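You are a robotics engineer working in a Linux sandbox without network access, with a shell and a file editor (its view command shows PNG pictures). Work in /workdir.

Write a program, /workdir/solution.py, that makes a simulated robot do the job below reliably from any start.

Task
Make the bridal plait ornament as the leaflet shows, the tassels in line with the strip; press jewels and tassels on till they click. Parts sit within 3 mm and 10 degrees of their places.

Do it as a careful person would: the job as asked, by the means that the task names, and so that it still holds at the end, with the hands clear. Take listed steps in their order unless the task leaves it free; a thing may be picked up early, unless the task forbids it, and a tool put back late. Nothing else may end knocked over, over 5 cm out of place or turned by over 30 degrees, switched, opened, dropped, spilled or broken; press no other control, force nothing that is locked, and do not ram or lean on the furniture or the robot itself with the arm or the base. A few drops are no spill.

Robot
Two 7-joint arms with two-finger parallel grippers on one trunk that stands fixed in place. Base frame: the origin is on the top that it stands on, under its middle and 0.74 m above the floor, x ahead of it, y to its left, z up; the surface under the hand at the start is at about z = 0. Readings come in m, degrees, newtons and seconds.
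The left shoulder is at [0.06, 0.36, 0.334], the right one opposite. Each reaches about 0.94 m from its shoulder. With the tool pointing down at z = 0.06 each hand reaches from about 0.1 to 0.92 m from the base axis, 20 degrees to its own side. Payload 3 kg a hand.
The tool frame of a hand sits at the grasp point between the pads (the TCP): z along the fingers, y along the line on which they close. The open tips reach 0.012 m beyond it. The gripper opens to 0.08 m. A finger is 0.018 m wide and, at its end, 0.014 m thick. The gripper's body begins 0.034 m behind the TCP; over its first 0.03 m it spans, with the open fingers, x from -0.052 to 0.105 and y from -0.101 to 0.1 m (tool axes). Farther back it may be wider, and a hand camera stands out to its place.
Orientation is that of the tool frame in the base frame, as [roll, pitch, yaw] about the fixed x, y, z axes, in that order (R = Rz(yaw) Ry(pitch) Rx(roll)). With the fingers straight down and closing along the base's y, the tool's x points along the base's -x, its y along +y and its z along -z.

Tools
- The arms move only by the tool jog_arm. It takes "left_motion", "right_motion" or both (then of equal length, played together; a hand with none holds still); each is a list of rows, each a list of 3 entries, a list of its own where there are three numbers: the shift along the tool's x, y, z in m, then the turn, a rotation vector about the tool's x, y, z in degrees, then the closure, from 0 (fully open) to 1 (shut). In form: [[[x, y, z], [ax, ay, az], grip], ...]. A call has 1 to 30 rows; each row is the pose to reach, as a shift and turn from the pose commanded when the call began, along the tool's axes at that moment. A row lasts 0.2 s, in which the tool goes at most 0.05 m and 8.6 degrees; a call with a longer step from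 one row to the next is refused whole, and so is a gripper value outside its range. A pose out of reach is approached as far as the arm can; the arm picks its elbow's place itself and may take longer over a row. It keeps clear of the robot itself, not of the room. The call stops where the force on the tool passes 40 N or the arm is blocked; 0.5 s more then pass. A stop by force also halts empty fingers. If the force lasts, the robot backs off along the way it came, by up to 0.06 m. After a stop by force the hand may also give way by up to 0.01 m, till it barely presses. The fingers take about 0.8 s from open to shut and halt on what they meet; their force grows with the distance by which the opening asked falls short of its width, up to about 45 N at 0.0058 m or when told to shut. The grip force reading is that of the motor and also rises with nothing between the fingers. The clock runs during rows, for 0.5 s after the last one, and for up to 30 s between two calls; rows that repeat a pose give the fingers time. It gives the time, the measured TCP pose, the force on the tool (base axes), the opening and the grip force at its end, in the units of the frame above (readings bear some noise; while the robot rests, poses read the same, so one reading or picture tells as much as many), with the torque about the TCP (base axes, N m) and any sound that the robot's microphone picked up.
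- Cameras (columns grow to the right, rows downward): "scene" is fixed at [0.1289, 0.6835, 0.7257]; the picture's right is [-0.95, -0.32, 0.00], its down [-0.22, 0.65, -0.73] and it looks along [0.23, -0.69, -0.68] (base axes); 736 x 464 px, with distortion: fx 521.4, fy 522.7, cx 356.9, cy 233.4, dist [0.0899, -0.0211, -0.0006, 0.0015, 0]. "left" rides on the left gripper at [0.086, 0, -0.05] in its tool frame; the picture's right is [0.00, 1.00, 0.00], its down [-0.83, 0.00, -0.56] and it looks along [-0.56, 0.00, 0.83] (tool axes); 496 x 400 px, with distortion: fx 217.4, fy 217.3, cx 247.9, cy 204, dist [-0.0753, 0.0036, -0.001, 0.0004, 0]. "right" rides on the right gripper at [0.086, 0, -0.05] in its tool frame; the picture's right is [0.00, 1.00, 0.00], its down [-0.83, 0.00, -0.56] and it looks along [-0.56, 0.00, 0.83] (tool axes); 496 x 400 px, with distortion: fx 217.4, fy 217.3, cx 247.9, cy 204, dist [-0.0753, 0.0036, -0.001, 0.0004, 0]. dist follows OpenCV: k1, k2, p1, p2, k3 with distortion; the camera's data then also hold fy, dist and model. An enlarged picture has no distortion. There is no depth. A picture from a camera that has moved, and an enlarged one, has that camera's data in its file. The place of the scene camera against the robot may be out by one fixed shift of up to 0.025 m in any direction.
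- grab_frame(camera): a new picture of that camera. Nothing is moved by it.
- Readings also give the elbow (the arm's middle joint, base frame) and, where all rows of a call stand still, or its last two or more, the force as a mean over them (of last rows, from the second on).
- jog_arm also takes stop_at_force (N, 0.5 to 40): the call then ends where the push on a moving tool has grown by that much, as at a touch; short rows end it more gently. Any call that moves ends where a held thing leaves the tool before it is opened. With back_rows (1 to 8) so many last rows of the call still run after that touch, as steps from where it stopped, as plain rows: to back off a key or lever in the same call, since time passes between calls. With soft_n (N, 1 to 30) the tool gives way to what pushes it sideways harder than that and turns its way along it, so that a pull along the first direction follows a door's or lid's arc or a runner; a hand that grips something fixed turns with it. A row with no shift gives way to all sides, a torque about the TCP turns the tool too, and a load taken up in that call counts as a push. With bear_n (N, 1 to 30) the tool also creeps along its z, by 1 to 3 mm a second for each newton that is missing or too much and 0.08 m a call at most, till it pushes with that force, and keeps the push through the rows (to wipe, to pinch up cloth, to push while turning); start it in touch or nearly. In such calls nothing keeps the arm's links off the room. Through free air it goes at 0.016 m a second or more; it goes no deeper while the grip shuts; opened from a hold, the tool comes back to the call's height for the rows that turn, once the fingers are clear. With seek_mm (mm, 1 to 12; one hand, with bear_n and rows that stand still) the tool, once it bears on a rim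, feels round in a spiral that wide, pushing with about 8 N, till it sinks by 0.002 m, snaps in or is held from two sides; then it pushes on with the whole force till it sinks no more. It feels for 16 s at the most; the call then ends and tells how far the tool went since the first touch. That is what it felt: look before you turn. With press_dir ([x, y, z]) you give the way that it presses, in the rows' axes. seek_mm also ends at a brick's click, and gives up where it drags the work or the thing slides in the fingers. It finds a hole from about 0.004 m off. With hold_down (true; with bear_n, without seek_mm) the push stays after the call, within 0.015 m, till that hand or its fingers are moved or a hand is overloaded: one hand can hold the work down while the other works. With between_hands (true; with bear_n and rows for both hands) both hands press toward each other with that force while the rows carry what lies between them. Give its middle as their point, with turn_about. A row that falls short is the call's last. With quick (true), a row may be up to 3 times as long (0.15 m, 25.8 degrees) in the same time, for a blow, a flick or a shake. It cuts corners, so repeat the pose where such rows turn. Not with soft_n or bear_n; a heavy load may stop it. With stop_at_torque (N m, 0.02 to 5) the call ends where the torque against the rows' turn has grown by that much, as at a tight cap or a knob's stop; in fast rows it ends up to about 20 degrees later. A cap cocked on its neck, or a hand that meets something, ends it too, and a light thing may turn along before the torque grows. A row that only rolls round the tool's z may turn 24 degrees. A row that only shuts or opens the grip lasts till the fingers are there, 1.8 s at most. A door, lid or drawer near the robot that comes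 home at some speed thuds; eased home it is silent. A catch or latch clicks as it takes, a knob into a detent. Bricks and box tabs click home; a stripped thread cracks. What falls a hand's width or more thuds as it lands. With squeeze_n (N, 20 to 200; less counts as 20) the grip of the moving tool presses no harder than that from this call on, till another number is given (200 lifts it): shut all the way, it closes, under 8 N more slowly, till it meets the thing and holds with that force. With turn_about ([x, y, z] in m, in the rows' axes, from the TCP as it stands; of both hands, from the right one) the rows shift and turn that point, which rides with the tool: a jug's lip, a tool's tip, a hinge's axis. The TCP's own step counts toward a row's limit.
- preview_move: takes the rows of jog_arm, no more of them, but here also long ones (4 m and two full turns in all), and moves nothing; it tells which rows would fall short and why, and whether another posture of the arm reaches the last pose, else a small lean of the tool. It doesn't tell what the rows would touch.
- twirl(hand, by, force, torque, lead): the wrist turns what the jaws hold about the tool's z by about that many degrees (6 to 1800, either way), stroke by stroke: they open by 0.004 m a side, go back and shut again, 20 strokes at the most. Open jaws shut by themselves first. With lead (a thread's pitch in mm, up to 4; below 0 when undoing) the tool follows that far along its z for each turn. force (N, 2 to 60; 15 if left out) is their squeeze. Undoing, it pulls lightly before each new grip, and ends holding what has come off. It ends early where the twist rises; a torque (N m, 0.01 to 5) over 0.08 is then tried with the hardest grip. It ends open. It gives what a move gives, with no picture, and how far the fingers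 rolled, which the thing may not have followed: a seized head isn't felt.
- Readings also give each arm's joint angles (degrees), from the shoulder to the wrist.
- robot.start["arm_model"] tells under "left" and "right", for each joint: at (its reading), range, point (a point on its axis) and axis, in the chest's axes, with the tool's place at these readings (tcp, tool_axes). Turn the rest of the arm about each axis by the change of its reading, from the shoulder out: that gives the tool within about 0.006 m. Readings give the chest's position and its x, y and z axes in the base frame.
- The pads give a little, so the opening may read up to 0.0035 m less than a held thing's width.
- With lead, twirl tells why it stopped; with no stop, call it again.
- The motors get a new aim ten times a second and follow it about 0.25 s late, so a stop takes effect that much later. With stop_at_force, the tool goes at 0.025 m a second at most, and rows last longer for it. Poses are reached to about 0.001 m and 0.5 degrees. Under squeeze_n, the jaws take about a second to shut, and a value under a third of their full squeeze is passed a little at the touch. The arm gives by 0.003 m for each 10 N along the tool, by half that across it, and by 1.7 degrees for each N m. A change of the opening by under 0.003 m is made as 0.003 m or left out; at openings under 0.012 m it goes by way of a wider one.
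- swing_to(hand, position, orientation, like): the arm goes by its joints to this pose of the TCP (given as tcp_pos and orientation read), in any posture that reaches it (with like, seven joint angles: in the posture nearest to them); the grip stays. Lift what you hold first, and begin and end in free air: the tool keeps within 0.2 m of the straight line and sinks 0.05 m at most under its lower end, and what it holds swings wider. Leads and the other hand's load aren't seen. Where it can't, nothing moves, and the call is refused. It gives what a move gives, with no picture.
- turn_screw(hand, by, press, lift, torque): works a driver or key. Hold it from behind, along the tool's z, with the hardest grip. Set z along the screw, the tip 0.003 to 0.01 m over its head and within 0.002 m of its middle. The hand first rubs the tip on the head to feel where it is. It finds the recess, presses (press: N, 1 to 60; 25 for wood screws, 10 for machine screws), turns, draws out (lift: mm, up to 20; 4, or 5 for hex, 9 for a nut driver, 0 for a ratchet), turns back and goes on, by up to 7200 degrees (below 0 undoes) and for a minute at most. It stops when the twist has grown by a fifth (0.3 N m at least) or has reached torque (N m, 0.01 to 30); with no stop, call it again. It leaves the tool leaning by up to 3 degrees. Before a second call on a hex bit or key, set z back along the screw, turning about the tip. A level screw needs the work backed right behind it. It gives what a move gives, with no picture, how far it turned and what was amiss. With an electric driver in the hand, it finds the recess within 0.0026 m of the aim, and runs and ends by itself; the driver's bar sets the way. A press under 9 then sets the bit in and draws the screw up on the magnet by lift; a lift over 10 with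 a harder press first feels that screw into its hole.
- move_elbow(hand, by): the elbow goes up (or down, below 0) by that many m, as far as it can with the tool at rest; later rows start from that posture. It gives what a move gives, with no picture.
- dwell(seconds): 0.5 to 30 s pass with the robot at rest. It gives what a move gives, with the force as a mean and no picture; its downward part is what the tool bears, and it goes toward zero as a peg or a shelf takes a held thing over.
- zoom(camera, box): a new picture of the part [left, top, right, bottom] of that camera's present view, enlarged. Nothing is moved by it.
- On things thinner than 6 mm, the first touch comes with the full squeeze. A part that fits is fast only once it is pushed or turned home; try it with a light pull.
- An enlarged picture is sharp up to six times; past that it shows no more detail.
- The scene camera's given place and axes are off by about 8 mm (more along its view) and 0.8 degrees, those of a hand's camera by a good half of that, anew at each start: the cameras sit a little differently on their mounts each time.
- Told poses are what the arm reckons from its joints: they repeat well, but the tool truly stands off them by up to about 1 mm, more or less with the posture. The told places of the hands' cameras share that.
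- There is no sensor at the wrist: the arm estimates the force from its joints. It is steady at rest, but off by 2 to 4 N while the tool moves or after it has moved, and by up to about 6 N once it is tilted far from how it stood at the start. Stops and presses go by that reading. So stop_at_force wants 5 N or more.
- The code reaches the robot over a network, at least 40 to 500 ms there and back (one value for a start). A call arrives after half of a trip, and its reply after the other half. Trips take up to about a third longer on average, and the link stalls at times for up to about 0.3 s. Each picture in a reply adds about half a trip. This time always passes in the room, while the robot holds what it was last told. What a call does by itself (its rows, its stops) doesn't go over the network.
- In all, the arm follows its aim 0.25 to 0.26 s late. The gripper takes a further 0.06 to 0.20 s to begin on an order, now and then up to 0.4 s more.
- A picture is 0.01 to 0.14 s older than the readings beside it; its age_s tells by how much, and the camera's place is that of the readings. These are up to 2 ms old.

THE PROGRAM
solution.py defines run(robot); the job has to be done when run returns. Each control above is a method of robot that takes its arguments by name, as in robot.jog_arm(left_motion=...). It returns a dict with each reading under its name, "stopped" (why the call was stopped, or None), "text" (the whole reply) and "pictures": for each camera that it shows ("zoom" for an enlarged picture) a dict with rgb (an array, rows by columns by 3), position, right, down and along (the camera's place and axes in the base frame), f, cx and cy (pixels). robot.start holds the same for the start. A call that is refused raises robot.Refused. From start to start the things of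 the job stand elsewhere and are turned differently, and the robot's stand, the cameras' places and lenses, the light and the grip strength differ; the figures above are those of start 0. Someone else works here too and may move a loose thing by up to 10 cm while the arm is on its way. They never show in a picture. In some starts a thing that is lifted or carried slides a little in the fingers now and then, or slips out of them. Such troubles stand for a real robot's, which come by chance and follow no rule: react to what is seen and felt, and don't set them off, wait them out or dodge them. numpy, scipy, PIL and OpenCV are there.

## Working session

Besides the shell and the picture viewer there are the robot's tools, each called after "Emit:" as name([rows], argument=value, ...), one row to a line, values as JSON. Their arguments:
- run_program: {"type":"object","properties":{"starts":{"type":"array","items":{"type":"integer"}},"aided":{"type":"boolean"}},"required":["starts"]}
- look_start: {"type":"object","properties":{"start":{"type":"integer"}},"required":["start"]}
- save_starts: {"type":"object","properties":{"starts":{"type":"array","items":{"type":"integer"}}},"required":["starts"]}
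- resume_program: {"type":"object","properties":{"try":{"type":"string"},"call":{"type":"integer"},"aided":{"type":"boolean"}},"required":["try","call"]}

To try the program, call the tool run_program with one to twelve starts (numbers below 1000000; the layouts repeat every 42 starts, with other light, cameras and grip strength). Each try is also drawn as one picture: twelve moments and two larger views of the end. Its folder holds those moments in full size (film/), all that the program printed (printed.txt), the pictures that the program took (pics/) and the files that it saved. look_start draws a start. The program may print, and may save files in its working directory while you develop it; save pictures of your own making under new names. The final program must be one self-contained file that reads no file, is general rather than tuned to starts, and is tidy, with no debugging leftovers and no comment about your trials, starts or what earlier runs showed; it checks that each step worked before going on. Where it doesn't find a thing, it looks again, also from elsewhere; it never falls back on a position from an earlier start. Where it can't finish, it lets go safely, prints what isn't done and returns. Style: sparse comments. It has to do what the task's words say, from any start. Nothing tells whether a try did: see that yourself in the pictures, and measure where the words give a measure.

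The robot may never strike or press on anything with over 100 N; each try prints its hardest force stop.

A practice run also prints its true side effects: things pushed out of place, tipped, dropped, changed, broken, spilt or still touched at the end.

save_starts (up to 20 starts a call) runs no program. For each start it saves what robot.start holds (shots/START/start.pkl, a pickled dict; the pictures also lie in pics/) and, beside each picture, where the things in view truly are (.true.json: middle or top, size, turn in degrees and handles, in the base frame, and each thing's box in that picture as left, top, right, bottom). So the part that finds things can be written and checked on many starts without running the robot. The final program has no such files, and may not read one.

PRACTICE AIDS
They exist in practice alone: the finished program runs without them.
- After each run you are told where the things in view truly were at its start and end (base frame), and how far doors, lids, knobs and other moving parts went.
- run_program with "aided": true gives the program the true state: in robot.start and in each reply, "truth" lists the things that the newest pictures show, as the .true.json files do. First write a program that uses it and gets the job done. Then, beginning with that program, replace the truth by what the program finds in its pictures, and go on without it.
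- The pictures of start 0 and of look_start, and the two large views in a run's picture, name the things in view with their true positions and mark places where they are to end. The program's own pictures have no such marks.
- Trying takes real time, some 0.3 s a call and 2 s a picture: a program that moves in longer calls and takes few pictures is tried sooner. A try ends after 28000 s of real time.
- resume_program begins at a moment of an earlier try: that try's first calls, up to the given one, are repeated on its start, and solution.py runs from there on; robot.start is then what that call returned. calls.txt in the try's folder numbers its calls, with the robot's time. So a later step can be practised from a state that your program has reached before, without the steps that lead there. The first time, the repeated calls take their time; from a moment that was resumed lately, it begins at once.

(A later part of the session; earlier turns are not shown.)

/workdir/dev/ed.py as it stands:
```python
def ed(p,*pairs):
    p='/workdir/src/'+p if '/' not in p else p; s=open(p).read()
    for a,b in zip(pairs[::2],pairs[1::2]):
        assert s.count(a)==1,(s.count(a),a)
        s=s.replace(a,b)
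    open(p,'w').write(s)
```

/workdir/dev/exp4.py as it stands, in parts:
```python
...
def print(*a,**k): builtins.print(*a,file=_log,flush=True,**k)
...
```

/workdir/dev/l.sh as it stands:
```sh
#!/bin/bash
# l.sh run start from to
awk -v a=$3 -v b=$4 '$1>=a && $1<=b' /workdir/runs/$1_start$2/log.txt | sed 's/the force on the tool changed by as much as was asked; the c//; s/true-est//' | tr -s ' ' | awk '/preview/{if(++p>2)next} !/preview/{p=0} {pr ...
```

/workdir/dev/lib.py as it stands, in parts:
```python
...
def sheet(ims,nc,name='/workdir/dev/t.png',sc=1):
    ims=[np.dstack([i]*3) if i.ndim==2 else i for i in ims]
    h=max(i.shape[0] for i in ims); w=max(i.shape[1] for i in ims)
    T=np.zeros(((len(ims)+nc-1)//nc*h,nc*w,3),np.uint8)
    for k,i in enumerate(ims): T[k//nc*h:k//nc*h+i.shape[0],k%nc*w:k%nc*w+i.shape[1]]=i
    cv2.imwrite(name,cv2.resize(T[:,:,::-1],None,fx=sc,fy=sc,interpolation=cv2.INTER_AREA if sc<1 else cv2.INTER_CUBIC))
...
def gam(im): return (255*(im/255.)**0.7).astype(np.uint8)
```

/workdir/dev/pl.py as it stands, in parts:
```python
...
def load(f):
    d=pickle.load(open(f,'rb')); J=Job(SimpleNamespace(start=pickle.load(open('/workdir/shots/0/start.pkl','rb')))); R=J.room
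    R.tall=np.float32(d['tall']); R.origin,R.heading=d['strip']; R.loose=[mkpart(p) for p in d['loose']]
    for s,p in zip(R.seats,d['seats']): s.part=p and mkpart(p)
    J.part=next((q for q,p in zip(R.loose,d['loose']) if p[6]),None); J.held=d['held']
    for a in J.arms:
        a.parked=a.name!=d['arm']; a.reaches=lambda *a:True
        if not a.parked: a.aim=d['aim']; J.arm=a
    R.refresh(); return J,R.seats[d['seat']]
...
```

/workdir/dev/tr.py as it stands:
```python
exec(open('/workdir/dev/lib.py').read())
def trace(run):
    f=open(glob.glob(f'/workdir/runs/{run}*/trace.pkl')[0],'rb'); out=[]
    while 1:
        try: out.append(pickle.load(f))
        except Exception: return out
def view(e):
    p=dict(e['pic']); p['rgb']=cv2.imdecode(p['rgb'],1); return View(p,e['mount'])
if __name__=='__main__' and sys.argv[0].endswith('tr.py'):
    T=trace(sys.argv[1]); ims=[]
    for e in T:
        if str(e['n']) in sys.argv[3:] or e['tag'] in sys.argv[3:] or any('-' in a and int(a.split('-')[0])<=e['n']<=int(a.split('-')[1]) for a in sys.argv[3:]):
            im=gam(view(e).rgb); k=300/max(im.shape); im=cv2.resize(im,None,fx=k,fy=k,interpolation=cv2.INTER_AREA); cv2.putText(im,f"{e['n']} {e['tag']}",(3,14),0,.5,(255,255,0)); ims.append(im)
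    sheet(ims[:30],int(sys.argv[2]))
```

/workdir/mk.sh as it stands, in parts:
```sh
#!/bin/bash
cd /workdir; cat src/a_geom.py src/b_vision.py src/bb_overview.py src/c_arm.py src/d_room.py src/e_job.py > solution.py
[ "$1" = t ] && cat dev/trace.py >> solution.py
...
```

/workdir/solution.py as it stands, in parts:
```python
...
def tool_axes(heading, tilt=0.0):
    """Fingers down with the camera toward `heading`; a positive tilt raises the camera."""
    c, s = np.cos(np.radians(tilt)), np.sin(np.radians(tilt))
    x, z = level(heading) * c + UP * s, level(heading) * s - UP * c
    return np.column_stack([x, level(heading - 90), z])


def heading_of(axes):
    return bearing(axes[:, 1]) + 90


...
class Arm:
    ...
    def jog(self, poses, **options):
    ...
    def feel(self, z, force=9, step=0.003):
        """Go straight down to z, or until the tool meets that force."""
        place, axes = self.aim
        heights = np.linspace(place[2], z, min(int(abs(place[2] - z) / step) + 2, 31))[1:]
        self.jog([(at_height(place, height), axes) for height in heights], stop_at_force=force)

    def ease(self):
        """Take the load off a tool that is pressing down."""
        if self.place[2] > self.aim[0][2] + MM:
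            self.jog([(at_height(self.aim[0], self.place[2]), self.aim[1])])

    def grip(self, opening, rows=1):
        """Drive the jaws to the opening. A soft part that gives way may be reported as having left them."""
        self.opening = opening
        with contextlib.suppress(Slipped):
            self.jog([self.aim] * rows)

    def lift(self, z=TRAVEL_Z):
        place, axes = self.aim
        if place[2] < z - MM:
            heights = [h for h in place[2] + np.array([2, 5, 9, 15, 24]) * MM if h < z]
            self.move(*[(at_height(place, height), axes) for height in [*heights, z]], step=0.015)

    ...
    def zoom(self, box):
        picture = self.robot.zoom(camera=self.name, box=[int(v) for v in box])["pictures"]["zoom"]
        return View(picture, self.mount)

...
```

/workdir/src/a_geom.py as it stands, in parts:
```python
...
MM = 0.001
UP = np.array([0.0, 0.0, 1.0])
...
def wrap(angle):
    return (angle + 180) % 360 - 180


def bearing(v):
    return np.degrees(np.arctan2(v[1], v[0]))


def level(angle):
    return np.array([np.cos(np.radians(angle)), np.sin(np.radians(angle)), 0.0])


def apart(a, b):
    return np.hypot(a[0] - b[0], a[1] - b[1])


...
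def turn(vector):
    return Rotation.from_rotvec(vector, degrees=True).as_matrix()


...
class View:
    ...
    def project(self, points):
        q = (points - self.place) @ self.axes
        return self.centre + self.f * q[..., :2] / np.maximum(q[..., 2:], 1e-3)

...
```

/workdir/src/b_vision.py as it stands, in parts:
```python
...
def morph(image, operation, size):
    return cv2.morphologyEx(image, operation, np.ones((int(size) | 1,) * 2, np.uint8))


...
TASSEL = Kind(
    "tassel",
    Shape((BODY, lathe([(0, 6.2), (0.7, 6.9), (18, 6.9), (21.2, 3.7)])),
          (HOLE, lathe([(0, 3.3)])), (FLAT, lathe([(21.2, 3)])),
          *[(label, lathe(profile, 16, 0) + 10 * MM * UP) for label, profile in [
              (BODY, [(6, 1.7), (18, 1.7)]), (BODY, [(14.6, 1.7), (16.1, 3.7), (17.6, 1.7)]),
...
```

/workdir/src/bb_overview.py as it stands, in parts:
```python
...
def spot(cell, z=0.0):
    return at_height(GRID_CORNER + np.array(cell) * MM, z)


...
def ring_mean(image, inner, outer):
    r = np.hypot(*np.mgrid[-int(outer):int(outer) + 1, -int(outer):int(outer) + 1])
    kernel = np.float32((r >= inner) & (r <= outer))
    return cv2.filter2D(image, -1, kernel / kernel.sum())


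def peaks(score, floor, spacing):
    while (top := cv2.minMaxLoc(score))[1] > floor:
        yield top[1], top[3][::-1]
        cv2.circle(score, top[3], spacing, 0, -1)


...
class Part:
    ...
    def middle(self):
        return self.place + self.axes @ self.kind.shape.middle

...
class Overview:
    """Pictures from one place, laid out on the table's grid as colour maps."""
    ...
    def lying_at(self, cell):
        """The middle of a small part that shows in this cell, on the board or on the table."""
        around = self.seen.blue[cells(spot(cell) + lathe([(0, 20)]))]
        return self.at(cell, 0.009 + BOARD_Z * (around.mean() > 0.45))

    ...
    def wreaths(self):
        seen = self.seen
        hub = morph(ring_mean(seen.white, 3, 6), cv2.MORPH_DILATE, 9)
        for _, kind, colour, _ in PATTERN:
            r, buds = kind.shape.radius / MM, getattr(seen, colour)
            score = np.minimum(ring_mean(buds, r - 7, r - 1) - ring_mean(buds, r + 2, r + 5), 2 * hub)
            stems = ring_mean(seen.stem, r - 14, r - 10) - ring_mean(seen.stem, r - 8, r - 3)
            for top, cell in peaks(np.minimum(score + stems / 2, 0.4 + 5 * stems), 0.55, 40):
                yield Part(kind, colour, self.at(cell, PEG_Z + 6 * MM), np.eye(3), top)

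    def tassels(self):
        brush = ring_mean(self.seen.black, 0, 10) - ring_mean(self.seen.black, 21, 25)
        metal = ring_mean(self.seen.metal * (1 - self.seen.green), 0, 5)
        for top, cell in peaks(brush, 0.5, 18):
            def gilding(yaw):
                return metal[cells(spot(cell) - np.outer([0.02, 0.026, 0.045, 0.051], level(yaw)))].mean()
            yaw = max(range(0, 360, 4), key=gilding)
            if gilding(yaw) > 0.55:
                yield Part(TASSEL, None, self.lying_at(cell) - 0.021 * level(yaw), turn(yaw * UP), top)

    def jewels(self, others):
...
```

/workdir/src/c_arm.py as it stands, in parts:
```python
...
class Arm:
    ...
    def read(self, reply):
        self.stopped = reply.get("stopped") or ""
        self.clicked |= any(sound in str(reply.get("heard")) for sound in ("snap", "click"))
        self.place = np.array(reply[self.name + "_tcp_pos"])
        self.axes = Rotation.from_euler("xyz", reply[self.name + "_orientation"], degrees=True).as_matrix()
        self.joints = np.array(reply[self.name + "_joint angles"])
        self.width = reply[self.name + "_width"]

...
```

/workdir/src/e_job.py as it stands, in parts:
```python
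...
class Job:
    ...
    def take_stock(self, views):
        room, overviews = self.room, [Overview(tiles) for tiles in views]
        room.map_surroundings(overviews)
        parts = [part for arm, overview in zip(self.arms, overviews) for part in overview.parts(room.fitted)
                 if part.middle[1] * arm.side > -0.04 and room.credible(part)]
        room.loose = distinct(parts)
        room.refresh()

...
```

Emit:
run_program(starts=[2,52,11,12,13,58,17,22,65,27,30,40], aided=true)

```text
start 2: the program ran to its end; ended at 1018 s after 536 calls; force stops 0; side effects: none; picture: runs/030_start2/film.png
truly, at the start (base frame, m): large bud wreath middle [0.448, -0.013, 0.028], turned -90.0 degrees; large bud wreath middle [0.448, 0.242, 0.028], turned -59.0 degrees; medium bud wreath middle [0.448, -0.183, 0.028], turned -28.0 degrees; medium bud wreath middle [0.448, 0.157, 0.028], turned 3.0 degrees; small bud wreath middle [0.448, -0.098, 0.028], turned 34.0 degrees; small bud wreath middle [0.448, 0.072, 0.028], turned 65.0 degrees; jewel middle [0.315, -0.33, 0.019], turned 49.0 degrees; jewel middle [0.231, -0.25, 0.019], turned -2.0 degrees; jewel middle [0.184, -0.272, 0.007], turned -49.0 degrees; jewel middle [0.264, 0.055, 0.019], turned -91.0 degrees; jewel middle [0.276, 0.093, 0.019], turned -123.0 degrees; jewel middle [0.416, -0.259, 0.019], turned -78.0 degrees; tassel middle [0.183, 0.311, 0.01], turned -150.0 degrees; tassel middle [0.184, -0.003, 0.01], turned 77.0 degrees; tassel middle [0.353, 0.207, 0.022], turned -130.0 degrees; silk kerchief middle [0.363, 0.459, 0.026], its own corners [[0.255, 0.44, 0.064], [0.275, 0.555, 0.0], [0.503, 0.421, 0.001], [0.413, 0.335, 0.036]], 27% lying open
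truly, at the end (base frame, m): large bud wreath middle [0.352, -0.248, 0.025], turned -166.0 degrees; large bud wreath middle [0.353, -0.184, 0.025], turned -102.0 degrees; medium bud wreath middle [0.353, -0.124, 0.025], turned 17.0 degrees; medium bud wreath middle [0.353, -0.07, 0.025], turned 40.0 degrees; small bud wreath middle [0.353, -0.019, 0.025], turned 79.0 degrees; small bud wreath middle [0.353, 0.027, 0.025], turned 109.0 degrees; jewel middle [0.352, -0.125, 0.038], turned 63.0 degrees; jewel middle [0.352, -0.184, 0.038], turned 12.0 degrees; jewel middle [0.352, -0.248, 0.038], turned -23.0 degrees; jewel middle [0.353, 0.027, 0.038], turned -91.0 degrees; jewel middle [0.353, -0.019, 0.038], turned -138.0 degrees; jewel middle [0.353, -0.07, 0.038], turned -33.0 degrees; tassel middle [0.379, 0.096, 0.031], turned -91.0 degrees; tassel middle [0.328, 0.096, 0.031], turned -91.0 degrees; tassel middle [0.353, 0.126, 0.031], turned -90.0 degrees
The ornament is complete.

start 52: the program ran to its end; ended at 1647 s after 884 calls; force stops 0; side effects: none; picture: runs/030_start52/film.png
truly, at the start (base frame, m): large bud wreath middle [0.448, 0.087, 0.028], turned -90.0 degrees; large bud wreath middle [0.448, 0.342, 0.028], turned -59.0 degrees; medium bud wreath middle [0.448, -0.083, 0.028], turned -28.0 degrees; medium bud wreath middle [0.448, 0.257, 0.028], turned 3.0 degrees; small bud wreath middle [0.448, 0.002, 0.028], turned 34.0 degrees; small bud wreath middle [0.448, 0.172, 0.028], turned 65.0 degrees; jewel middle [0.377, -0.251, 0.019], turned 84.0 degrees; jewel middle [0.175, 0.306, 0.007], turned -108.0 degrees; jewel middle [0.212, 0.013, 0.012], turned -112.0 degrees; jewel middle [0.183, -0.131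, 0.007], turned -103.0 degrees; jewel middle [0.195, 0.178, 0.007], turned -40.0 degrees; jewel middle [0.266, -0.25, 0.019], turned 115.0 degrees; tassel middle [0.301, 0.263, 0.022], turned 100.0 degrees; tassel middle [0.227, 0.253, 0.022], turned 178.0 degrees; tassel middle [0.248, 0.089, 0.022], turned -135.0 degrees; plait ornament leaflet middle [0.615, 0.08, 0.133], turned -90.0 degrees
truly, at the end (base frame, m): large bud wreath middle [0.353, -0.147, 0.025], turned -135.0 degrees; large bud wreath middle [0.353, -0.083, 0.025], turned -120.0 degrees; medium bud wreath middle [0.353, -0.024, 0.025], turned 17.0 degrees; medium bud wreath middle [0.354, 0.032, 0.025], turned -26.0 degrees; small bud wreath middle [0.354, 0.082, 0.025], turned 93.0 degrees; small bud wreath middle [0.354, 0.128, 0.025], turned 111.0 degrees; jewel middle [0.353, -0.023, 0.038], turned 99.0 degrees; jewel middle [0.353, 0.032, 0.038], turned -157.0 degrees; jewel middle [0.352, -0.147, 0.038], turned -70.0 degrees; jewel middle [0.353, -0.083, 0.038], turned -5.0 degrees; jewel middle [0.354, 0.082, 0.038], turned -86.0 degrees; jewel middle [0.354, 0.128, 0.038], turned 146.0 degrees; tassel middle [0.38, 0.198, 0.031], turned -90.0 degrees; tassel middle [0.354, 0.228, 0.031], turned -90.0 degrees; tassel middle [0.328, 0.198, 0.031], turned -90.0 degrees
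The ornament is complete.

start 11: the program ran to its end; ended at 868 s after 529 calls; force stops 0; side effects: none; picture: runs/030_start11/film.png
truly, at the start (base frame, m): large bud wreath middle [0.448, -0.013, 0.028], turned -90.0 degrees; large bud wreath middle [0.448, 0.242, 0.028], turned -59.0 degrees; medium bud wreath middle [0.448, -0.183, 0.028], turned -28.0 degrees; medium bud wreath middle [0.448, 0.157, 0.028], turned 3.0 degrees; small bud wreath middle [0.448, -0.098, 0.028], turned 34.0 degrees; small bud wreath middle [0.448, 0.072, 0.028], turned 65.0 degrees; jewel middle [0.337, 0.163, 0.019], turned -50.0 degrees; jewel middle [0.172, 0.282, 0.007], turned 157.0 degrees; jewel middle [0.288, 0.032, 0.019], turned -100.0 degrees; jewel middle [0.272, -0.349, 0.019], turned -3.0 degrees; jewel middle [0.268, -0.171, 0.019], turned 13.0 degrees; jewel middle [0.181, 0.129, 0.007], turned -145.0 degrees; tassel middle [0.189, 0.022, 0.01], turned 91.0 degrees; tassel middle [0.205, 0.223, 0.018], turned -156.0 degrees; tassel middle [0.264, 0.099, 0.022], turned -115.0 degrees; plait ornament leaflet middle [0.623, -0.013, 0.133], turned -92.0 degrees
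truly, at the end (base frame, m): large bud wreath middle [0.355, -0.248, 0.025], turned -135.0 degrees; large bud wreath middle [0.355, -0.184, 0.025], turned -102.0 degrees; medium bud wreath middle [0.354, -0.125, 0.025], turned 18.0 degrees; medium bud wreath middle [0.353, -0.07, 0.025], turned -11.0 degrees; small bud wreath middle [0.353, -0.019, 0.025], turned 80.0 degrees; small bud wreath middle [0.353, 0.026, 0.025], turned 20.0 degrees; jewel middle [0.354, -0.248, 0.038], turned -95.0 degrees; jewel middle [0.354, -0.184, 0.038], turned -93.0 degrees; jewel middle [0.353, -0.019, 0.038], turned -114.0 degrees; jewel middle [0.353, -0.07, 0.038], turned 12.0 degrees; jewel middle [0.354, -0.125, 0.038], turned 14.0 degrees; jewel middle [0.353, 0.027, 0.038], turned -175.0 degrees; tassel middle [0.326, 0.096, 0.031], turned -90.0 degrees; tassel middle [0.378, 0.096, 0.031], turned -89.0 degrees; tassel middle [0.351, 0.126, 0.031], turned -88.0 degrees
The ornament is complete.

start 12: the program ran to its end; ended at 775 s after 471 calls; force stops 0; side effects: none; picture: runs/030_start12/film.png
truly, at the start (base frame, m): large bud wreath middle [0.448, 0.087, 0.028], turned -90.0 degrees; large bud wreath middle [0.448, 0.342, 0.028], turned -59.0 degrees; medium bud wreath middle [0.448, -0.083, 0.028], turned -28.0 degrees; medium bud wreath middle [0.448, 0.257, 0.028], turned 3.0 degrees; small bud wreath middle [0.448, 0.002, 0.028], turned 34.0 degrees; small bud wreath middle [0.448, 0.172, 0.028], turned 65.0 degrees; jewel middle [0.198, -0.041, 0.007], turned 5.0 degrees; jewel middle [0.327, 0.345, 0.019], turned -99.0 degrees; jewel middle [0.45, -0.198, 0.019], turned 79.0 degrees; jewel middle [0.165, -0.184, 0.007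], turned 5.0 degrees; jewel middle [0.167, 0.268, 0.007], turned 18.0 degrees; jewel middle [0.271, -0.06, 0.019], turned 29.0 degrees; tassel middle [0.265, 0.301, 0.022], turned 46.0 degrees; tassel middle [0.217, 0.209, 0.017], turned -38.0 degrees; tassel middle [0.266, 0.13, 0.022], turned 5.0 degrees; plait ornament leaflet middle [0.612, 0.078, 0.133], turned -90.0 degrees
truly, at the end (base frame, m): large bud wreath middle [0.352, -0.149, 0.025], turned -152.0 degrees; large bud wreath middle [0.353, -0.085, 0.025], turned -120.0 degrees; medium bud wreath middle [0.352, -0.026, 0.025], turned 17.0 degrees; medium bud wreath middle [0.352, 0.029, 0.025], turned 48.0 degrees; small bud wreath middle [0.352, 0.079, 0.025], turned 79.0 degrees; small bud wreath middle [0.352, 0.126, 0.025], turned 110.0 degrees; jewel middle [0.353, 0.08, 0.038], turned 63.0 degrees; jewel middle [0.353, -0.085, 0.038], turned -129.0 degrees; jewel middle [0.353, -0.026, 0.038], turned 96.0 degrees; jewel middle [0.353, 0.029, 0.038], turned 34.0 degrees; jewel middle [0.353, -0.149, 0.038], turned -13.0 degrees; jewel middle [0.352, 0.126, 0.038], turned 44.0 degrees; tassel middle [0.379, 0.195, 0.031], turned -92.0 degrees; tassel middle [0.33, 0.195, 0.031], turned -97.0 degrees; tassel middle [0.353, 0.225, 0.031], turned -92.0 degrees
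The ornament is complete.

start 13: the simulator could not run this start; take another

start 58: the simulator could not run this start; take another

start 17: the simulator could not run this start; take another

start 22: the program ran to its end; ended at 904 s after 512 calls; force stops 0; side effects: none; picture: runs/030_start22/film.png
truly, at the start (base frame, m): large bud wreath middle [0.448, -0.113, 0.028], turned -90.0 degrees; large bud wreath middle [0.448, 0.142, 0.028], turned -59.0 degrees; medium bud wreath middle [0.448, -0.283, 0.028], turned -28.0 degrees; medium bud wreath middle [0.448, 0.057, 0.028], turned 3.0 degrees; small bud wreath middle [0.448, -0.198, 0.028], turned 34.0 degrees; small bud wreath middle [0.448, -0.028, 0.028], turned 65.0 degrees; jewel middle [0.166, -0.218, 0.007], turned -15.0 degrees; jewel middle [0.202, -0.28, 0.007], turned -5.0 degrees; jewel middle [0.182, -0.414, 0.007], turned 162.0 degrees; jewel middle [0.258, -0.135, 0.019], turned 128.0 degrees; jewel middle [0.371, 0.121, 0.019], turned 73.0 degrees; jewel middle [0.203, -0.118, 0.007], turned 67.0 degrees; tassel middle [0.307, 0.144, 0.022], turned 64.0 degrees; tassel middle [0.163, 0.072, 0.01], turned -96.0 degrees; tassel middle [0.536, 0.162, 0.01], turned 142.0 degrees; plait ornament leaflet middle [0.612, -0.103, 0.133], turned -92.0 degrees
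truly, at the end (base frame, m): large bud wreath middle [0.353, -0.342, 0.025], turned -118.0 degrees; large bud wreath middle [0.352, -0.278, 0.025], turned -118.0 degrees; medium bud wreath middle [0.351, -0.218, 0.025], turned -73.0 degrees; medium bud wreath middle [0.352, -0.163, 0.025], turned -42.0 degrees; small bud wreath middle [0.352, -0.113, 0.025], turned 88.0 degrees; small bud wreath middle [0.351, -0.067, 0.025], turned 36.0 degrees; jewel middle [0.351, -0.113, 0.038], turned 15.0 degrees; jewel middle [0.352, -0.278, 0.038], turned 70.0 degrees; jewel middle [0.352, -0.218, 0.038], turned -97.0 degrees; jewel middle [0.351, -0.067, 0.038], turned -125.0 degrees; jewel middle [0.352, -0.342, 0.038], turned -76.0 degrees; jewel middle [0.352, -0.163, 0.038], turned 142.0 degrees; tassel middle [0.351, 0.033, 0.031], turned -91.0 degrees; tassel middle [0.325, 0.003, 0.031], turned -89.0 degrees; tassel middle [0.377, 0.003, 0.031], turned -91.0 degrees
The ornament is complete.

start 65: the simulator could not run this start; take another

start 27: the simulator could not run this start; take another

start 30: the program ran to its end; ended at 941 s after 521 calls; force stops 0; side effects: none; picture: runs/030_start30/film.png
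truly, at the start (base frame, m): large bud wreath middle [0.448, 0.087, 0.028], turned -90.0 degrees; large bud wreath middle [0.448, 0.342, 0.028], turned -59.0 degrees; medium bud wreath middle [0.448, -0.083, 0.028], turned -28.0 degrees; medium bud wreath middle [0.448, 0.257, 0.028], turned 3.0 degrees; small bud wreath middle [0.448, 0.002, 0.028], turned 34.0 degrees; small bud wreath middle [0.448, 0.172, 0.028], turned 65.0 degrees; jewel middle [0.286, 0.166, 0.019], turned 179.0 degrees; jewel middle [0.198, 0.212, 0.007], turned -25.0 degrees; jewel middle [0.203, -0.165, 0.01], turned 91.0 degrees; jewel middle [0.166, 0.132, 0.007], turned 120.0 degrees; jewel middle [0.419, -0.17, 0.019], turned 126.0 degrees; jewel middle [0.209, -0.057, 0.007], turned -83.0 degrees; tassel middle [0.33, 0.307, 0.022], turned 178.0 degrees; tassel middle [0.328, 0.388, 0.022], turned -107.0 degrees; tassel middle [0.198, 0.352, 0.01], turned 54.0 degrees; plait ornament leaflet middle [0.602, 0.053, 0.133], turned -91.0 degrees
truly, at the end (base frame, m): large bud wreath middle [0.354, -0.15, 0.025], turned -150.0 degrees; large bud wreath middle [0.354, -0.085, 0.025], turned -119.0 degrees; medium bud wreath middle [0.352, -0.026, 0.025], turned 33.0 degrees; medium bud wreath middle [0.353, 0.029, 0.025], turned -12.0 degrees; small bud wreath middle [0.352, 0.079, 0.025], turned 94.0 degrees; small bud wreath middle [0.351, 0.125, 0.025], turned 126.0 degrees; jewel middle [0.352, 0.08, 0.038], turned 149.0 degrees; jewel middle [0.352, 0.126, 0.038], turned -97.0 degrees; jewel middle [0.354, -0.149, 0.038], turned -134.0 degrees; jewel middle [0.353, 0.029, 0.038], turned 91.0 degrees; jewel middle [0.353, -0.026, 0.038], turned 154.0 degrees; jewel middle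 [0.353, -0.085, 0.038], turned -8.0 degrees; tassel middle [0.378, 0.195, 0.031], turned -91.0 degrees; tassel middle [0.351, 0.225, 0.031], turned -90.0 degrees; tassel middle [0.324, 0.195, 0.031], turned -88.0 degrees
The ornament is complete.

start 40: the simulator could not run this start; take another
```

```bash
cd /workdir; python dev/sum.py 030 260
```

```text
##### 030_start11 529  868 END real 1834 cpu 126 []
  red jewel 2 | stops=3
  green jewel 5 | 346:LOC[-0.4, 0.7, -2.0] 8/0; 355:relay(w20 t-25>-25)
  tassel 1 | 423:Lost the tassel is not where it was
  tassel 2 | 454:relay(w20 t0>0)
  tassel 3 | 495:relay(w20 t15>30)
##### 030_start12 471  775 END real 1764 cpu 104 []
  red jewel 4 | stops=3
  red jewel 6 | 356:Setback the right arm fell short; stops=3; previews=8
  tassel 2 | 418:relay(w13.5 t0>-15)
##### 030_start13  52   42 cal left [-5.6  1.7  3.8 -0.3 -0.4  0.7] [353.1 -89.2   0. ] 90.03Traceback (most recent call last):
  File "/workdir/dev/sum.py", line 4, in <module>
    L=open(f).read().split('\n'); print('#####',f.split('/')[3],L[-2][:200])
                                                                ~^^^^
IndexError: list index out of range
```

```bash
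cd /workdir; nproc; free -g; df -h /workdir | tail -1; du -sh runs; sed -i "s/L=open(f).read().split('\\\\n');/L=['','']+open(f).read().split('\\\\n');/" dev/sum.py; python dev/sum.py 030 260; for s in 13 58 17 65 27 40; do echo $s $(ls runs/030_start$s) $(tail -c 200 runs/030_start$s/printed.txt 2>/dev/null); done
```

```text
2
               total        used        free      shared  buff/cache   available
Mem:               3           0           3           0           0           3
Swap:              0           0           0
/dev/vda        252G  4.4G   77G   6% /
2.8G	runs
##### 030_start11 529  868 END real 1834 cpu 126 []
  red jewel 2 | stops=3
  green jewel 5 | 346:LOC[-0.4, 0.7, -2.0] 8/0; 355:relay(w20 t-25>-25)
  tassel 1 | 423:Lost the tassel is not where it was
  tassel 2 | 454:relay(w20 t0>0)
  tassel 3 | 495:relay(w20 t15>30)
##### 030_start12 471  775 END real 1764 cpu 104 []
  red jewel 4 | stops=3
  red jewel 6 | 356:Setback the right arm fell short; stops=3; previews=8
  tassel 2 | 418:relay(w13.5 t0>-15)
##### 030_start13  52   42 cal left [-5.6  1.7  3.8 -0.3 -0.4  0.7] [353.1 -89.2   0. ] 90.03
##### 030_start17 
##### 030_start2 536 1017 END real 2026 cpu 118 []
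  tassel 3 | 447:relay(w68.5 t-30>-33); 462:LOC[0.8, 0.4, 2.8] 124/108; 465:LOC[0.9, 0.4, 0.8] 120/108; 469:relay(w68.5 t-25>52); 486:relay(w68.5 t-15>52); 502:relay(w68.5 t0>30); previews=4
##### 030_start22 512  904 END real 1912 cpu 105 []
  red jewel 2 | stops=3
  red jewel 4 | 335:relay(w20 t46>42); previews=6
  red jewel 6 | stops=3
  tassel 1 | 433:slide[-2.3, 0.5, 15.3]t14; 442:Setback no click; stops=8; fits=2
##### 030_start27 
##### 030_start30 521  940 END real 1921 cpu 112 []
  red jewel 2 | stops=3
  red jewel 6 | 366:relay(w20 t30>-25)
  tassel 2 | 439:LOC[0.6, -0.3, -4.2] 0/1; 440:relay(w13.5 t52>52); stops=3
##### 030_start40 
##### 030_start52 884 1647 END real 2691 cpu 232 []
  red jewel 2 | 274:relay(w20 t15>-25); 290:LOC[-0.1, -4.1, -7.7] 152/90; 293:LOC[1.3, -3.7, -6.6] 146/90; 296:LOC[1.9, -3.7, -6.1] 143/90; 297:relay(w20 t52>-33); 301:Slipped stopped in row 4 (left hand): the held thing left the tool; th; stops=3
  green jewel 3 | 341:Hemmed no way to take the jewel; 347:relay(w68.5 t0>0); 374:relay(w20 t-30>-25); 376:Setback the fingers met something; 388:relay(w20 t-30>-25); 390:Setback the fingers met something; 402:relay(w20 t-30>-25); 404:Setback the fingers met something; 416:rela
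  green jewel 5 | 666:relay(w20 t58>-33); 670:Slipped stopped in row 7 (left hand): the held thing left the tool; th; stops=3
  red jewel 6 | 705:relay(w20 t30>-33)
  tassel 1 | previews=6
  tassel 2 | stops=3
  tassel 3 | 848:relay(w13.5 t0>0)
##### 030_start58 
##### 030_start65 
13 log.txt pics printed.txt solution.py trace.pkl
58 log.txt pics printed.txt solution.py trace.pkl
17 log.txt pics printed.txt solution.py trace.pkl
65 log.txt pics printed.txt solution.py trace.pkl
27 log.txt pics printed.txt solution.py trace.pkl
40 log.txt pics printed.txt solution.py trace.pkl
```

```bash
cd /workdir && (dmesg 2>/dev/null | grep -i -E 'killed process' | tail -3 | cut -c1-200); dev/l.sh 030 52 335 380; echo ...; dev/l.sh 030 52 381 640 | grep -E 'take|SETBACK' | cut -c1-110 | tail -16
```

```text
336 524 == green jewel on stud 3 (real 1335 cpu 102)
341 530 loc r None [269. -9.6 24. ] lean 94 yaw 31 | [-0.2 1. -1.5] tilt 90 yaw -153.0
341 530 SETBACK Hemmed no way to take the jewel | [-0.2 1. -1.5] tilt 90 yaw -153.0
346 536 loc r None [250.9 -10.8 12. ] lean 0 yaw 39 | [-0.2 0.3 -0.6] tilt 1 yaw -140.0
347 536 take 5.5 w68.5 [272.2 6.7 29. ] h309 t0 -> RELAY [140. 100. 17.5] h330 t0
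351 546 width 68.0 held [ 0.1 27.5 16.6] pitch 0.1 yaw -90 j[ 61. 12. -1. 151. 0. 16. -70.]
354 552 release [139.9 100.6 17.2] h330 t-0 j[ 75. 26. 4. 141. -7. 13. -64.]
362 570 loc r green [175.2 306.3 0. ] lean 0 yaw 12 | [-0.2 -0.3 -0.2] tilt 0 yaw -108.0
363 570 preview row 9, 10 (row 9: the arm would meet the robot's body; short by 0.055 m and 0.0 degrees; no clear posture reaches the last pose from here; it
364 570 preview row 11, 12 (row 11: the arm would meet the robot's body; short by 0.055 m and 0.0 degrees; no clear posture reaches the last pose from here; 
374 590 loc r green [175.2 306.3 0. ] lean 0 yaw 12 | [-0.2 -0.3 -0.2] tilt 0 yaw -108.0
374 590 take 10.7 w20 [181.2 305.8 16.5] h355 t-30 -> RELAY [175.3 200. 18.2] h0 t-25
376 595 stop [181.3 306.7 32.9] [-2.6, 0.8, -0.3]
376 595 SETBACK Setback the fingers met something | [-0.2 -0.3 -0.2] tilt 0 yaw -108.0
...
494 909 take 10.7 w20 [181.3 305.8 16.5] h355 t-30 -> RELAY [175.3 200. 18.2] h0 t-25
496 914 SETBACK Setback the fingers met something | [-0.2 -0.2 -0.2] tilt 0 yaw -108.0
507 948 take 9.7 w20 [181.4 305. 16.5] h350 t-30 -> RELAY [274.6 322.3 30.2] h330 t-25
509 953 SETBACK Setback the fingers met something | [-0.3 -0.1 -0.2] tilt 0 yaw -108.0
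521 986 take 9.7 w20 [178.8 305.7 16.5] h350 t-30 -> RELAY [272.3 323.6 30. ] h330 t-25
523 992 SETBACK Setback the fingers met something | [-0.4 -0.3 -0.2] tilt 0 yaw -108.0
543 1030 take 10.7 w20 [181.3 305.9 16.5] h355 t-30 -> RELAY [175.3 200. 18.2] h0 t-25
545 1035 SETBACK Setback the fingers met something | [-0.3 -0.4 -0.2] tilt 0 yaw -108.0
556 1068 take 9.7 w20 [178.8 305.6 16.5] h350 t-30 -> RELAY [272.3 323.6 30. ] h330 t-25
558 1074 SETBACK Setback the fingers met something | [-0.4 -0.2 -0.2] tilt 0 yaw -108.0
570 1107 take 9.7 w20 [181.4 305.2 16.5] h350 t-30 -> RELAY [274.6 322.3 30.2] h330 t-25
572 1113 SETBACK Setback the fingers met something | [-0.4 -0.2 -0.2] tilt 0 yaw -108.0
584 1146 take 9.7 w20 [178.7 305.7 16.5] h350 t-30 -> RELAY [272.3 323.6 30. ] h330 t-25
586 1151 SETBACK Setback the fingers met something | [-0.2 -0.3 -0.2] tilt 0 yaw -108.0
598 1180 take 9.7 w20 [178.7 305.7 16.5] h350 t-30 -> RELAY [272.3 323.6 30. ] h330 t-25
616 1208 take 0.2 w20 [269.3 326.3 25.7] h315 t0 -> FIT [352.6 28.8 44.5] h285 t0
```

```bash
cd /workdir && dev/l.sh 030 22 420 443;  echo; dev/l.sh 030 12 345 358; dev/l.sh 030 12 392 471 | grep -v -E 'heard|pin|stop'
```

```text
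423 736 loc r None [317.4 168.9 12. ] lean 0 yaw -115 | [ 0.3 0.1 -0.6] tilt 1 yaw 64.0
424 736 take 1.4 w13.5 [317.4 168.9 28. ] h65 t0 -> FIT [350.4 -0.5 36.5] h270 t0
428 747 width 14.1 held [-0. 0. 16.4] pitch -0.0 yaw -180 j[ 40. 33. 23. 118. -23. 34. -165.]
431 753 pin origin [ 351.7 -189.2]
433 756 slide(tool) [-2.3 0.5 15.3] tilt 14/0 yaw -89.0
434 758 stop [351. -1.6 46.8] [0.4, -0.5, 3.6]
436 762 stop [351.1 -3.4 47.1] [0.1, -0.9, 4.3]
438 766 stop [351.1 1.6 46.6] [0.5, -1.8, 4.4]
440 769 stop [350.8 -5.3 46.6] [-0.6, 0.8, 3.6]
442 773 stop [350.8 3.9 46.9] [0.1, -2.1, 3.6]
442 773 SETBACK Setback no click | [ 44.3 -115.9 6.4] tilt 14 yaw -89.0

347 545 pin origin [353. 11.5]
349 548 slide(tool) [1.4 0.9 0.3] tilt 0/0 yaw -129.0
350 552 heard snap
350 552 stop [353.5 -83.5 44.6] [-1.3, -0.3, -1.1]
350 552 release [353.5 -83.5 44.6] h285 t-0 j[ 38. 16. 4. 154. -5. 10. -58.]
352 555 == red jewel on stud 6 (real 1419 cpu 86)
356 565 SETBACK Setback the right arm fell short | [ 0.1 0.5 -2. ] tilt 0 yaw 18.0
357 565 preview row 4 (row 4: the arm would meet the robot's body; short by 0.005 m and 0.0 degrees; no clear posture reaches the last pose from here; it doe
358 565 preview row 6 (row 6: the arm would meet the robot's body; short by 0.005 m and 0.0 degrees; no clear posture reaches the last pose from here; it doe
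395 633 loc r None [298.7 161.8 12. ] lean 0 yaw -177 | [-0.2 -0.1 -0.6] tilt 1 yaw 3.0
398 637 loc r None [298.4 161.6 12. ] lean 0 yaw -177 | [ 0.1 -0.1 -0.6] tilt 1 yaw 3.0
398 637 take 0.6 w13.5 [298.7 161.8 28. ] h3 t0 -> FIT [354.5 198.3 36.5] h270 t0
402 647 width 13.3 held [-0.5 0. 15.5] pitch -0.2 yaw 180 j[ 53. 29. 11. 122. -11. 30. -111.]
407 654 slide(tool) [1.2 0. 1.1] tilt 1/0 yaw -91.0
408 658 release [352.7 197.4 36. ] h270 t-0 j[ 69. 40. -6. 108. 8. 32. -33.]
410 662 == tassel 2 (real 1583 cpu 97)
415 668 loc r None [240.7 191.6 14.2] lean 14 yaw 141 | [-0.8 0.2 -0.8] tilt 14 yaw -38.0
418 672 loc r None [240.7 191.6 14.1] lean 14 yaw 141 | [-0.8 0.1 -0.6] tilt 14 yaw -38.0
418 672 take 5.9 w13.5 [239. 192.8 30. ] h321 t0 -> RELAY [175.4 160.3 16.4] h330 t-15
422 681 width 13.3 held [ 1.5 -0. 16.6] pitch -14.3 yaw 180 j[ 66. 30. 6. 120. -5. 30. -66.]
425 686 release [176.6 159.4 17.4] h330 t-15 j[ 52. 34. 22. 130. 11. 15. -91.]
432 696 loc r None [173.9 160.6 0. ] lean 0 yaw 149 | [-0.3 0.2 -0.6] tilt 1 yaw -31.0
435 700 loc r None [173.8 160.9 0. ] lean 0 yaw 149 | [-0.1 -0.1 -0.6] tilt 1 yaw -31.0
435 700 take 0.5 w13.5 [173.9 160.6 16. ] h329 t0 -> FIT [326.6 167.9 36.5] h270 t0
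439 710 width 13.3 held [-0.7 0. 17.1] pitch -0.1 yaw 180 j[ 70. 24. 7. 130. -6. 26. -67.]
444 716 slide(tool) [ 0.4 -0.7 0.7] tilt 2/0 yaw -93.0
446 724 release [326.3 167.3 34.7] h270 t-1 j[ 69. 36. -6. 117. 8. 27. -32.]
448 728 == tassel 3 (real 1686 cpu 102)
453 736 loc r None [284.4 321.3 12. ] lean 0 yaw -134 | [-0.2 -0.6 -0.6] tilt 1 yaw 46.0
454 736 take 0.9 w13.5 [284.4 321.3 28. ] h46 t0 -> FIT [378.6 167.5 36.5] h270 t0
458 746 width 13.3 held [ 0.7 -0. 16.9] pitch -0.2 yaw 180 j[ 57. 51. 19. 84. -19. 49. -144.]
463 755 slide(tool) [ 0.2 -0.2 0.7] tilt 1/0 yaw -91.0
465 763 release [378.8 168.8 34.5] h270 t-0 j[ 66. 39. -7. 111. 9. 31. -37.]
471 775 END real 1764 cpu 104 []
```

```bash
cd /workdir && cat > dev/x.py <<'E'
import sys; sys.argv=['x']
exec(open('/workdir/dev/pl.py').read())
f=sorted(glob.glob('/workdir/runs/030_start52/dump*.pkl')); print(f)
J,seat=load(f[1])
for p in J.room.loose: print(p.kind.name,p.middle*1000,round(bearing(p.axes[:,0])),p.score)
exec(open('/workdir/dev/tr.py').read())
T=trace('030_start52')
for n in (362,388,598):
  e=min(T,key=lambda e:abs(e['n']-n)); print(e['n'],[(t['name'],t['centre'],t['yaw']) for t in e['truth'] if 'tassel' in t['name']])
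ims=[]
for r,ns in (('030_start12',(442,444,461,463)),('030_start22',(431,433)),('030_start52',(288,290,293,296))):
    for e in trace(r):
        if e['n'] in ns: im=gam(view(e).rgb); k=300/max(im.shape); ims.append(cv2.resize(im,None,fx=k,fy=k,interpolation=cv2.INTER_AREA))
sheet(ims,5)
E
python dev/x.py; grep -m1 stock runs/030_start52/log.txt;  dev/l.sh 030 52 268 312 | cut -c1-150
```

```text
['/workdir/runs/030_start52/dump341.pkl', '/workdir/runs/030_start52/dump376.pkl', '/workdir/runs/030_start52/dump390.pkl', '/workdir/runs/030_start52/dump404.pkl', '/workdir/runs/030_start52/dump418.pkl', '/workdir/runs/030_start52/dump432.pkl']
jewel [ 183.98 -130.47    9.  ] 0 0.9964509010314941
tassel [231.34 252.77  21.  ] 0 0.9724375009536743
jewel [ 378.68 -249.88   21.  ] 0 0.8925920128822327
jewel [175.16 306.35   7.2 ] 12 1.0
jewel [226.38  67.06   9.  ] 0 0.5791221261024475
jewel [248.43  90.39  21.  ] 0 0.5164797902107239
tassel [139.99 100.59  11.2 ] 60 1.0
jewel [272.24 -16.01  23.54] 31 1.0
362 [('tassel', [0.301, 0.263, 0.022], 100.0), ('tassel', [0.227, 0.253, 0.022], 178.0), ('tassel', [0.14, 0.101, 0.01], -120.0)]
388 [('tassel', [0.302, 0.262, 0.022], 99.0), ('tassel', [0.227, 0.253, 0.022], 178.0), ('tassel', [0.14, 0.101, 0.01], -120.0)]
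598 [('tassel', [0.312, 0.262, 0.022], 86.0), ('tassel', [0.227, 0.253, 0.022], 178.0), ('tassel', [0.14, 0.101, 0.01], -120.0)]
 90   95 stock ww(450,-81)1.21 wp(449,258)1.15 ww(450,87)1.09 wo(449,344)1.06 ww(449,4)1.04 jN(184,-130)1.00 tN(231,253)0.97 jr(379,-250)0.89 jg(266,-249)0.88 jr(195,178)0.84 jr(211,13)0.78 jg(176,307)0.69 wo(450,174)0.65 jN(226,67)0.58 jN(248,90)0.52
271 413 loc l red [216.3 14.1 6.8] lean 43 yaw 1 | [ 0.6 -1.2 -0.1] tilt 41 yaw -112.0
274 417 loc l red [216.4 14.1 7.4] lean 43 yaw 2 | [ 0.5 -1.2 -0.7] tilt 41 yaw -112.0
274 417 take 8.2 w20 [210.6 14.2 22.9] h359 t15 -> RELAY [276.4 0. 29. ] h0 t-25
278 426 width 19.8 held [ 1.8 0. 16.6] pitch -27.8 yaw -3 j[ 67. 8. -5. 157. -60. 14. -60.]
282 432 stop [276.6 -0.3 47.5] [-1.2, 0.7, -0.9]
282 432 release [276.6 -0.3 47.5] h0 t-25 j[ 26. 23. 26. 141. 17. 36. -144.]
290 442 loc l red [271.5 -7.6 36.1] lean 152 yaw 90 | [-0.1 -4.1 -7.7] tilt 90 yaw -157.0
293 450 loc l red [269.1 -7.6 34.5] lean 146 yaw 97 | [ 1.3 -3.7 -6.6] tilt 90 yaw -157.0
296 455 loc l red [267.9 -7.5 33.8] lean 143 yaw 111 | [ 1.9 -3.7 -6.1] tilt 90 yaw -157.0
297 455 take 21.2 w20 [272.4 -15.3 39.6] h120 t52 -> RELAY [ 264.5 -165.5 30.3] h120 t-33
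301 464 stop the held thing left the tool; the commanded pose is now the [271.7 -15.2 49.8] [-2.7, -0.5, -1.9]
301 464 SETBACK Slipped stopped in row 4 (left hand): the held thing left the tool; the commanded pose is now the measured one | [ 1.9 -3.7 -6.1] tilt
301 464 holding False w13.0
308 470 stock jN(184,-130)1.00 tN(231,253)0.97 jr(379,-250)0.89 jr(195,178)0.84 jg(176,307)0.69 jN(226,67)0.58 jN(248,90)0.52 tN(275,10)0.99 jN(273,-1
```

View /workdir/dev/t.png

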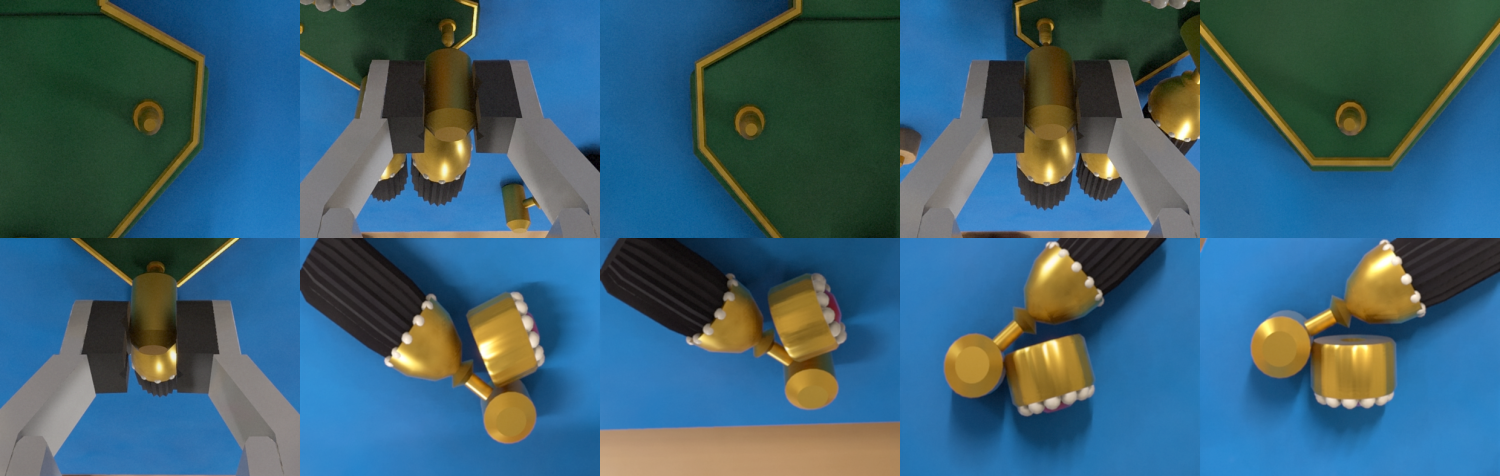

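```bash
cd /workdir && cat > dev/ov2.py <<'E'
import sys; A=sys.argv[1:]; sys.argv=['x']
exec(open('/workdir/dev/tr.py').read())
def first_overlook(run):
    f=open(glob.glob(f'/workdir/runs/{run}/trace.pkl')[0],'rb'); T=[pickle.load(f) for _ in range(12)]
    return T
if __name__=='__main__' and A:
    T=first_overlook(A[0]); vs=[view(e) for e in T[:6]]; O=Overview(vs); s=O.seen
    brush=ring_mean(s.black,0,10)-ring_mean(s.black,21,25)
    print([(round(t,2),spot(c)[:2]*1000) for t,c in peaks(brush,.25,18) if .15<spot(c)[0]<.4 and 0<spot(c)[1]<.4])
    w=np.s_[260:460,840:1140]; ims=[np.uint8(255*np.dstack([s.black[w],s.metal[w],s.blue[w]]))]
    for v in vs:
        for p in ([.301,.263,.022],[.248,.089,.022]):
            q=v.project(np.array(p))
            if (q>40).all() and (q<np.array(v.rgb.shape[1::-1])-40).all():
                ims.append(cv2.getRectSubPix(v.rgb,(200,200),tuple(map(float,q))))
                im=np.float32(cv2.GaussianBlur(ims[-1],(0,0),3)); i=np.unravel_index(im.sum(2).argmin(),im.shape[:2]); print(im[i],np.percentile(v.rgb.max(2),55))
    sheet(ims,4)
E
python dev/ov2.py 030_start52; sed -n 443,448p runs/030_start12/calls.txt | cut -c1-150
```

```text
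[(0.96, array([311., 241.])), (0.96, array([257., 252.])), (0.95, array([271., 106.])), (0.36, array([259.,  92.])), (0.33, array([239., 251.]))]
[18. 16. 17.] 145.0
[15. 13. 14.] 158.0
443 715.5 s jog_arm
444 715.9 s zoom
445 719.8 s jog_arm
446 724.1 s jog_arm
447 725.3 s jog_arm
448 727.5 s jog_arm
```

View /workdir/dev/t.png

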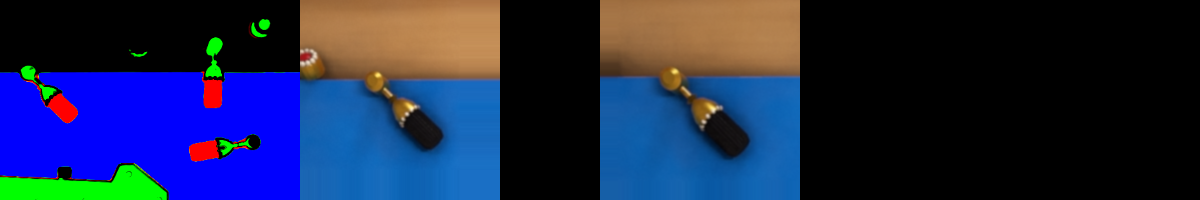

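```bash
cd /workdir && cat > dev/ov3.py <<'E'
import sys; B=sys.argv[1:]; sys.argv=['x']
exec(open('/workdir/dev/tr.py').read())
START=pickle.load(open('/workdir/shots/0/start.pkl','rb'))
for f in sorted(f for b in B for f in glob.glob(f'/workdir/runs/{b}*/trace.pkl')):
    h=open(f,'rb'); T=[]
    try:
        while not T or T[-1]['tag']!='inspect': T.append(pickle.load(h))
    except Exception: continue
    M={e['arm']:e['mount'] for e in T}; log=open(f.replace('trace.pkl','log.txt')).read()
    import re
    for a,m in re.findall(r'cal (\w+) \[(.*?)\]',log): M[a]=np.array(m.split(),float)*[MM,MM,MM,1,1,1]
    vs=[view({**e,'mount':M[e['arm']]}) for e in T[:12]]
    J=Job(SimpleNamespace(start=START)); J.room.origin,J.room.heading=T[-1]['strip']; J.take_stock([vs[:6],vs[6:]])
    tr={tuple(t['centre']):t for e in T[:12] for t in e['truth'] if t['name'].split()[-1] in('jewel','tassel','wreath')}
    out=[]; L=list(J.room.loose); low=1
    for c,t in tr.items():
        p=min((p for p in L if p.kind.name in t['name']),key=lambda p:apart(p.middle,np.array(c)),default=None)
        if p and apart(p.middle,np.array(c))<.013:
            L.remove(p)
            if p.score<.72: out.append(f"low {p.kind.name[0]}{str(p.colour)[0]}{p.score:.2f}")
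            if p.kind is TASSEL and abs(wrap(bearing(p.axes[:,0])+180-t['yaw']))>14: out.append(f"yaw {wrap(bearing(p.axes[:,0])+180-t['yaw']):.0f}")
        else: out.append(f"MISS {t['name']}{c}t{t['tilt']}")
    print(f.split('/')[3],len(tr),*out,*[f"+{p.kind.name[0]}{str(p.colour)[0]}({p.middle[0]*1000:.0f},{p.middle[1]*1000:.0f}){p.score:.2f}" for p in L],flush=True)
E
python - <<'E'
exec(open('/workdir/dev/ed.py').read())
ed('bb_overview.py','''        brush = ring_mean(self.seen.black, 0, 10) - ring_mean(self.seen.black, 21, 25)
        metal = ring_mean(self.seen.metal * (1 - self.seen.green), 0, 5)
''','''        seen = self.seen
        brush = ring_mean(seen.black, 0, 10) - ring_mean(seen.black, 21, 25)
        on_board = morph(seen.blue, cv2.MORPH_BLACKHAT, 25) * (1 - seen.black)
        metal = ring_mean(np.maximum(seen.metal, on_board) * (1 - seen.green), 0, 5)
''',
'''            yaw = max(range(0, 360, 4), key=gilding)
            if gilding(yaw) > 0.55:
                yield Part(TASSEL, None, self.lying_at(cell) - 0.021 * level(yaw), turn(yaw * UP), top)
''','''            yaw = max(range(0, 360, 4), key=gilding)
            if (score := min(top, gilding(yaw) + 0.2)) > 0.5:
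                yield Part(TASSEL, None, self.lying_at(cell) - 0.021 * level(yaw), turn(yaw * UP), score)
''')
E
/usr/bin/time -f '%M KB %e s' python dev/ov3.py 025 027 030
```

```text
bash: /usr/bin/time: No such file or directory
```

```bash
cd /workdir && cat > dev/exp7.py <<'E'

def run(robot):
    import pickle
    st=pickle.loads(START); st.update({k:v for k,v in robot.start.items() if k not in('pictures',)})
    arm=Arm(SimpleNamespace(start=st,jog_arm=robot.jog_arm,zoom=robot.zoom),'right'); arm.opening=6.5*MM
    def show(tag):
        d=robot.zoom(camera='right',box=[150,100,350,300]); t=d['truth']; t=t['things'] if isinstance(t,dict) else t
        t=min((t for t in t if 'tassel' in t['name']),key=lambda t:abs(t['centre'][0]-.327)+abs(t['centre'][1]-.195))
        print(tag,(arm.place*1000).round(1),round(heading_of(arm.axes),1),arm.clicked,arm.width,t['centre'],t['tilt'],t['yaw'],d.get('right_wrist_force'))
    show('start')
    for z in (.043,.040,.038):
        arm.feel(z,12,.0015); show(z)
    for f in (12,21,27):
        arm.feel(.02,f,.018/f); show(f)
        if arm.clicked: break
    arm.ease(); show('ease')
    for a in (5,-10):
        arm.jog([(arm.aim[0],tool_axes(heading_of(arm.aim[1])+a*k/5)) for k in range(1,6)]); show(a)
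    arm.grip(.0225); show('open'); arm.lift(); show('up')
E
(cat src/*.py; python -c "
import pickle;s=pickle.load(open('shots/12/start.pkl','rb'));import numpy as np
s={k:v for k,v in s.items() if k in('arm_model','chest position','pictures')}
s['pictures']={'right':{**s['pictures']['right'],'rgb':np.zeros((400,496,0),np.uint8)}}
print('START=',pickle.dumps(s))"; cat dev/exp7.py) > solution.py
```

```text
(no output)
```

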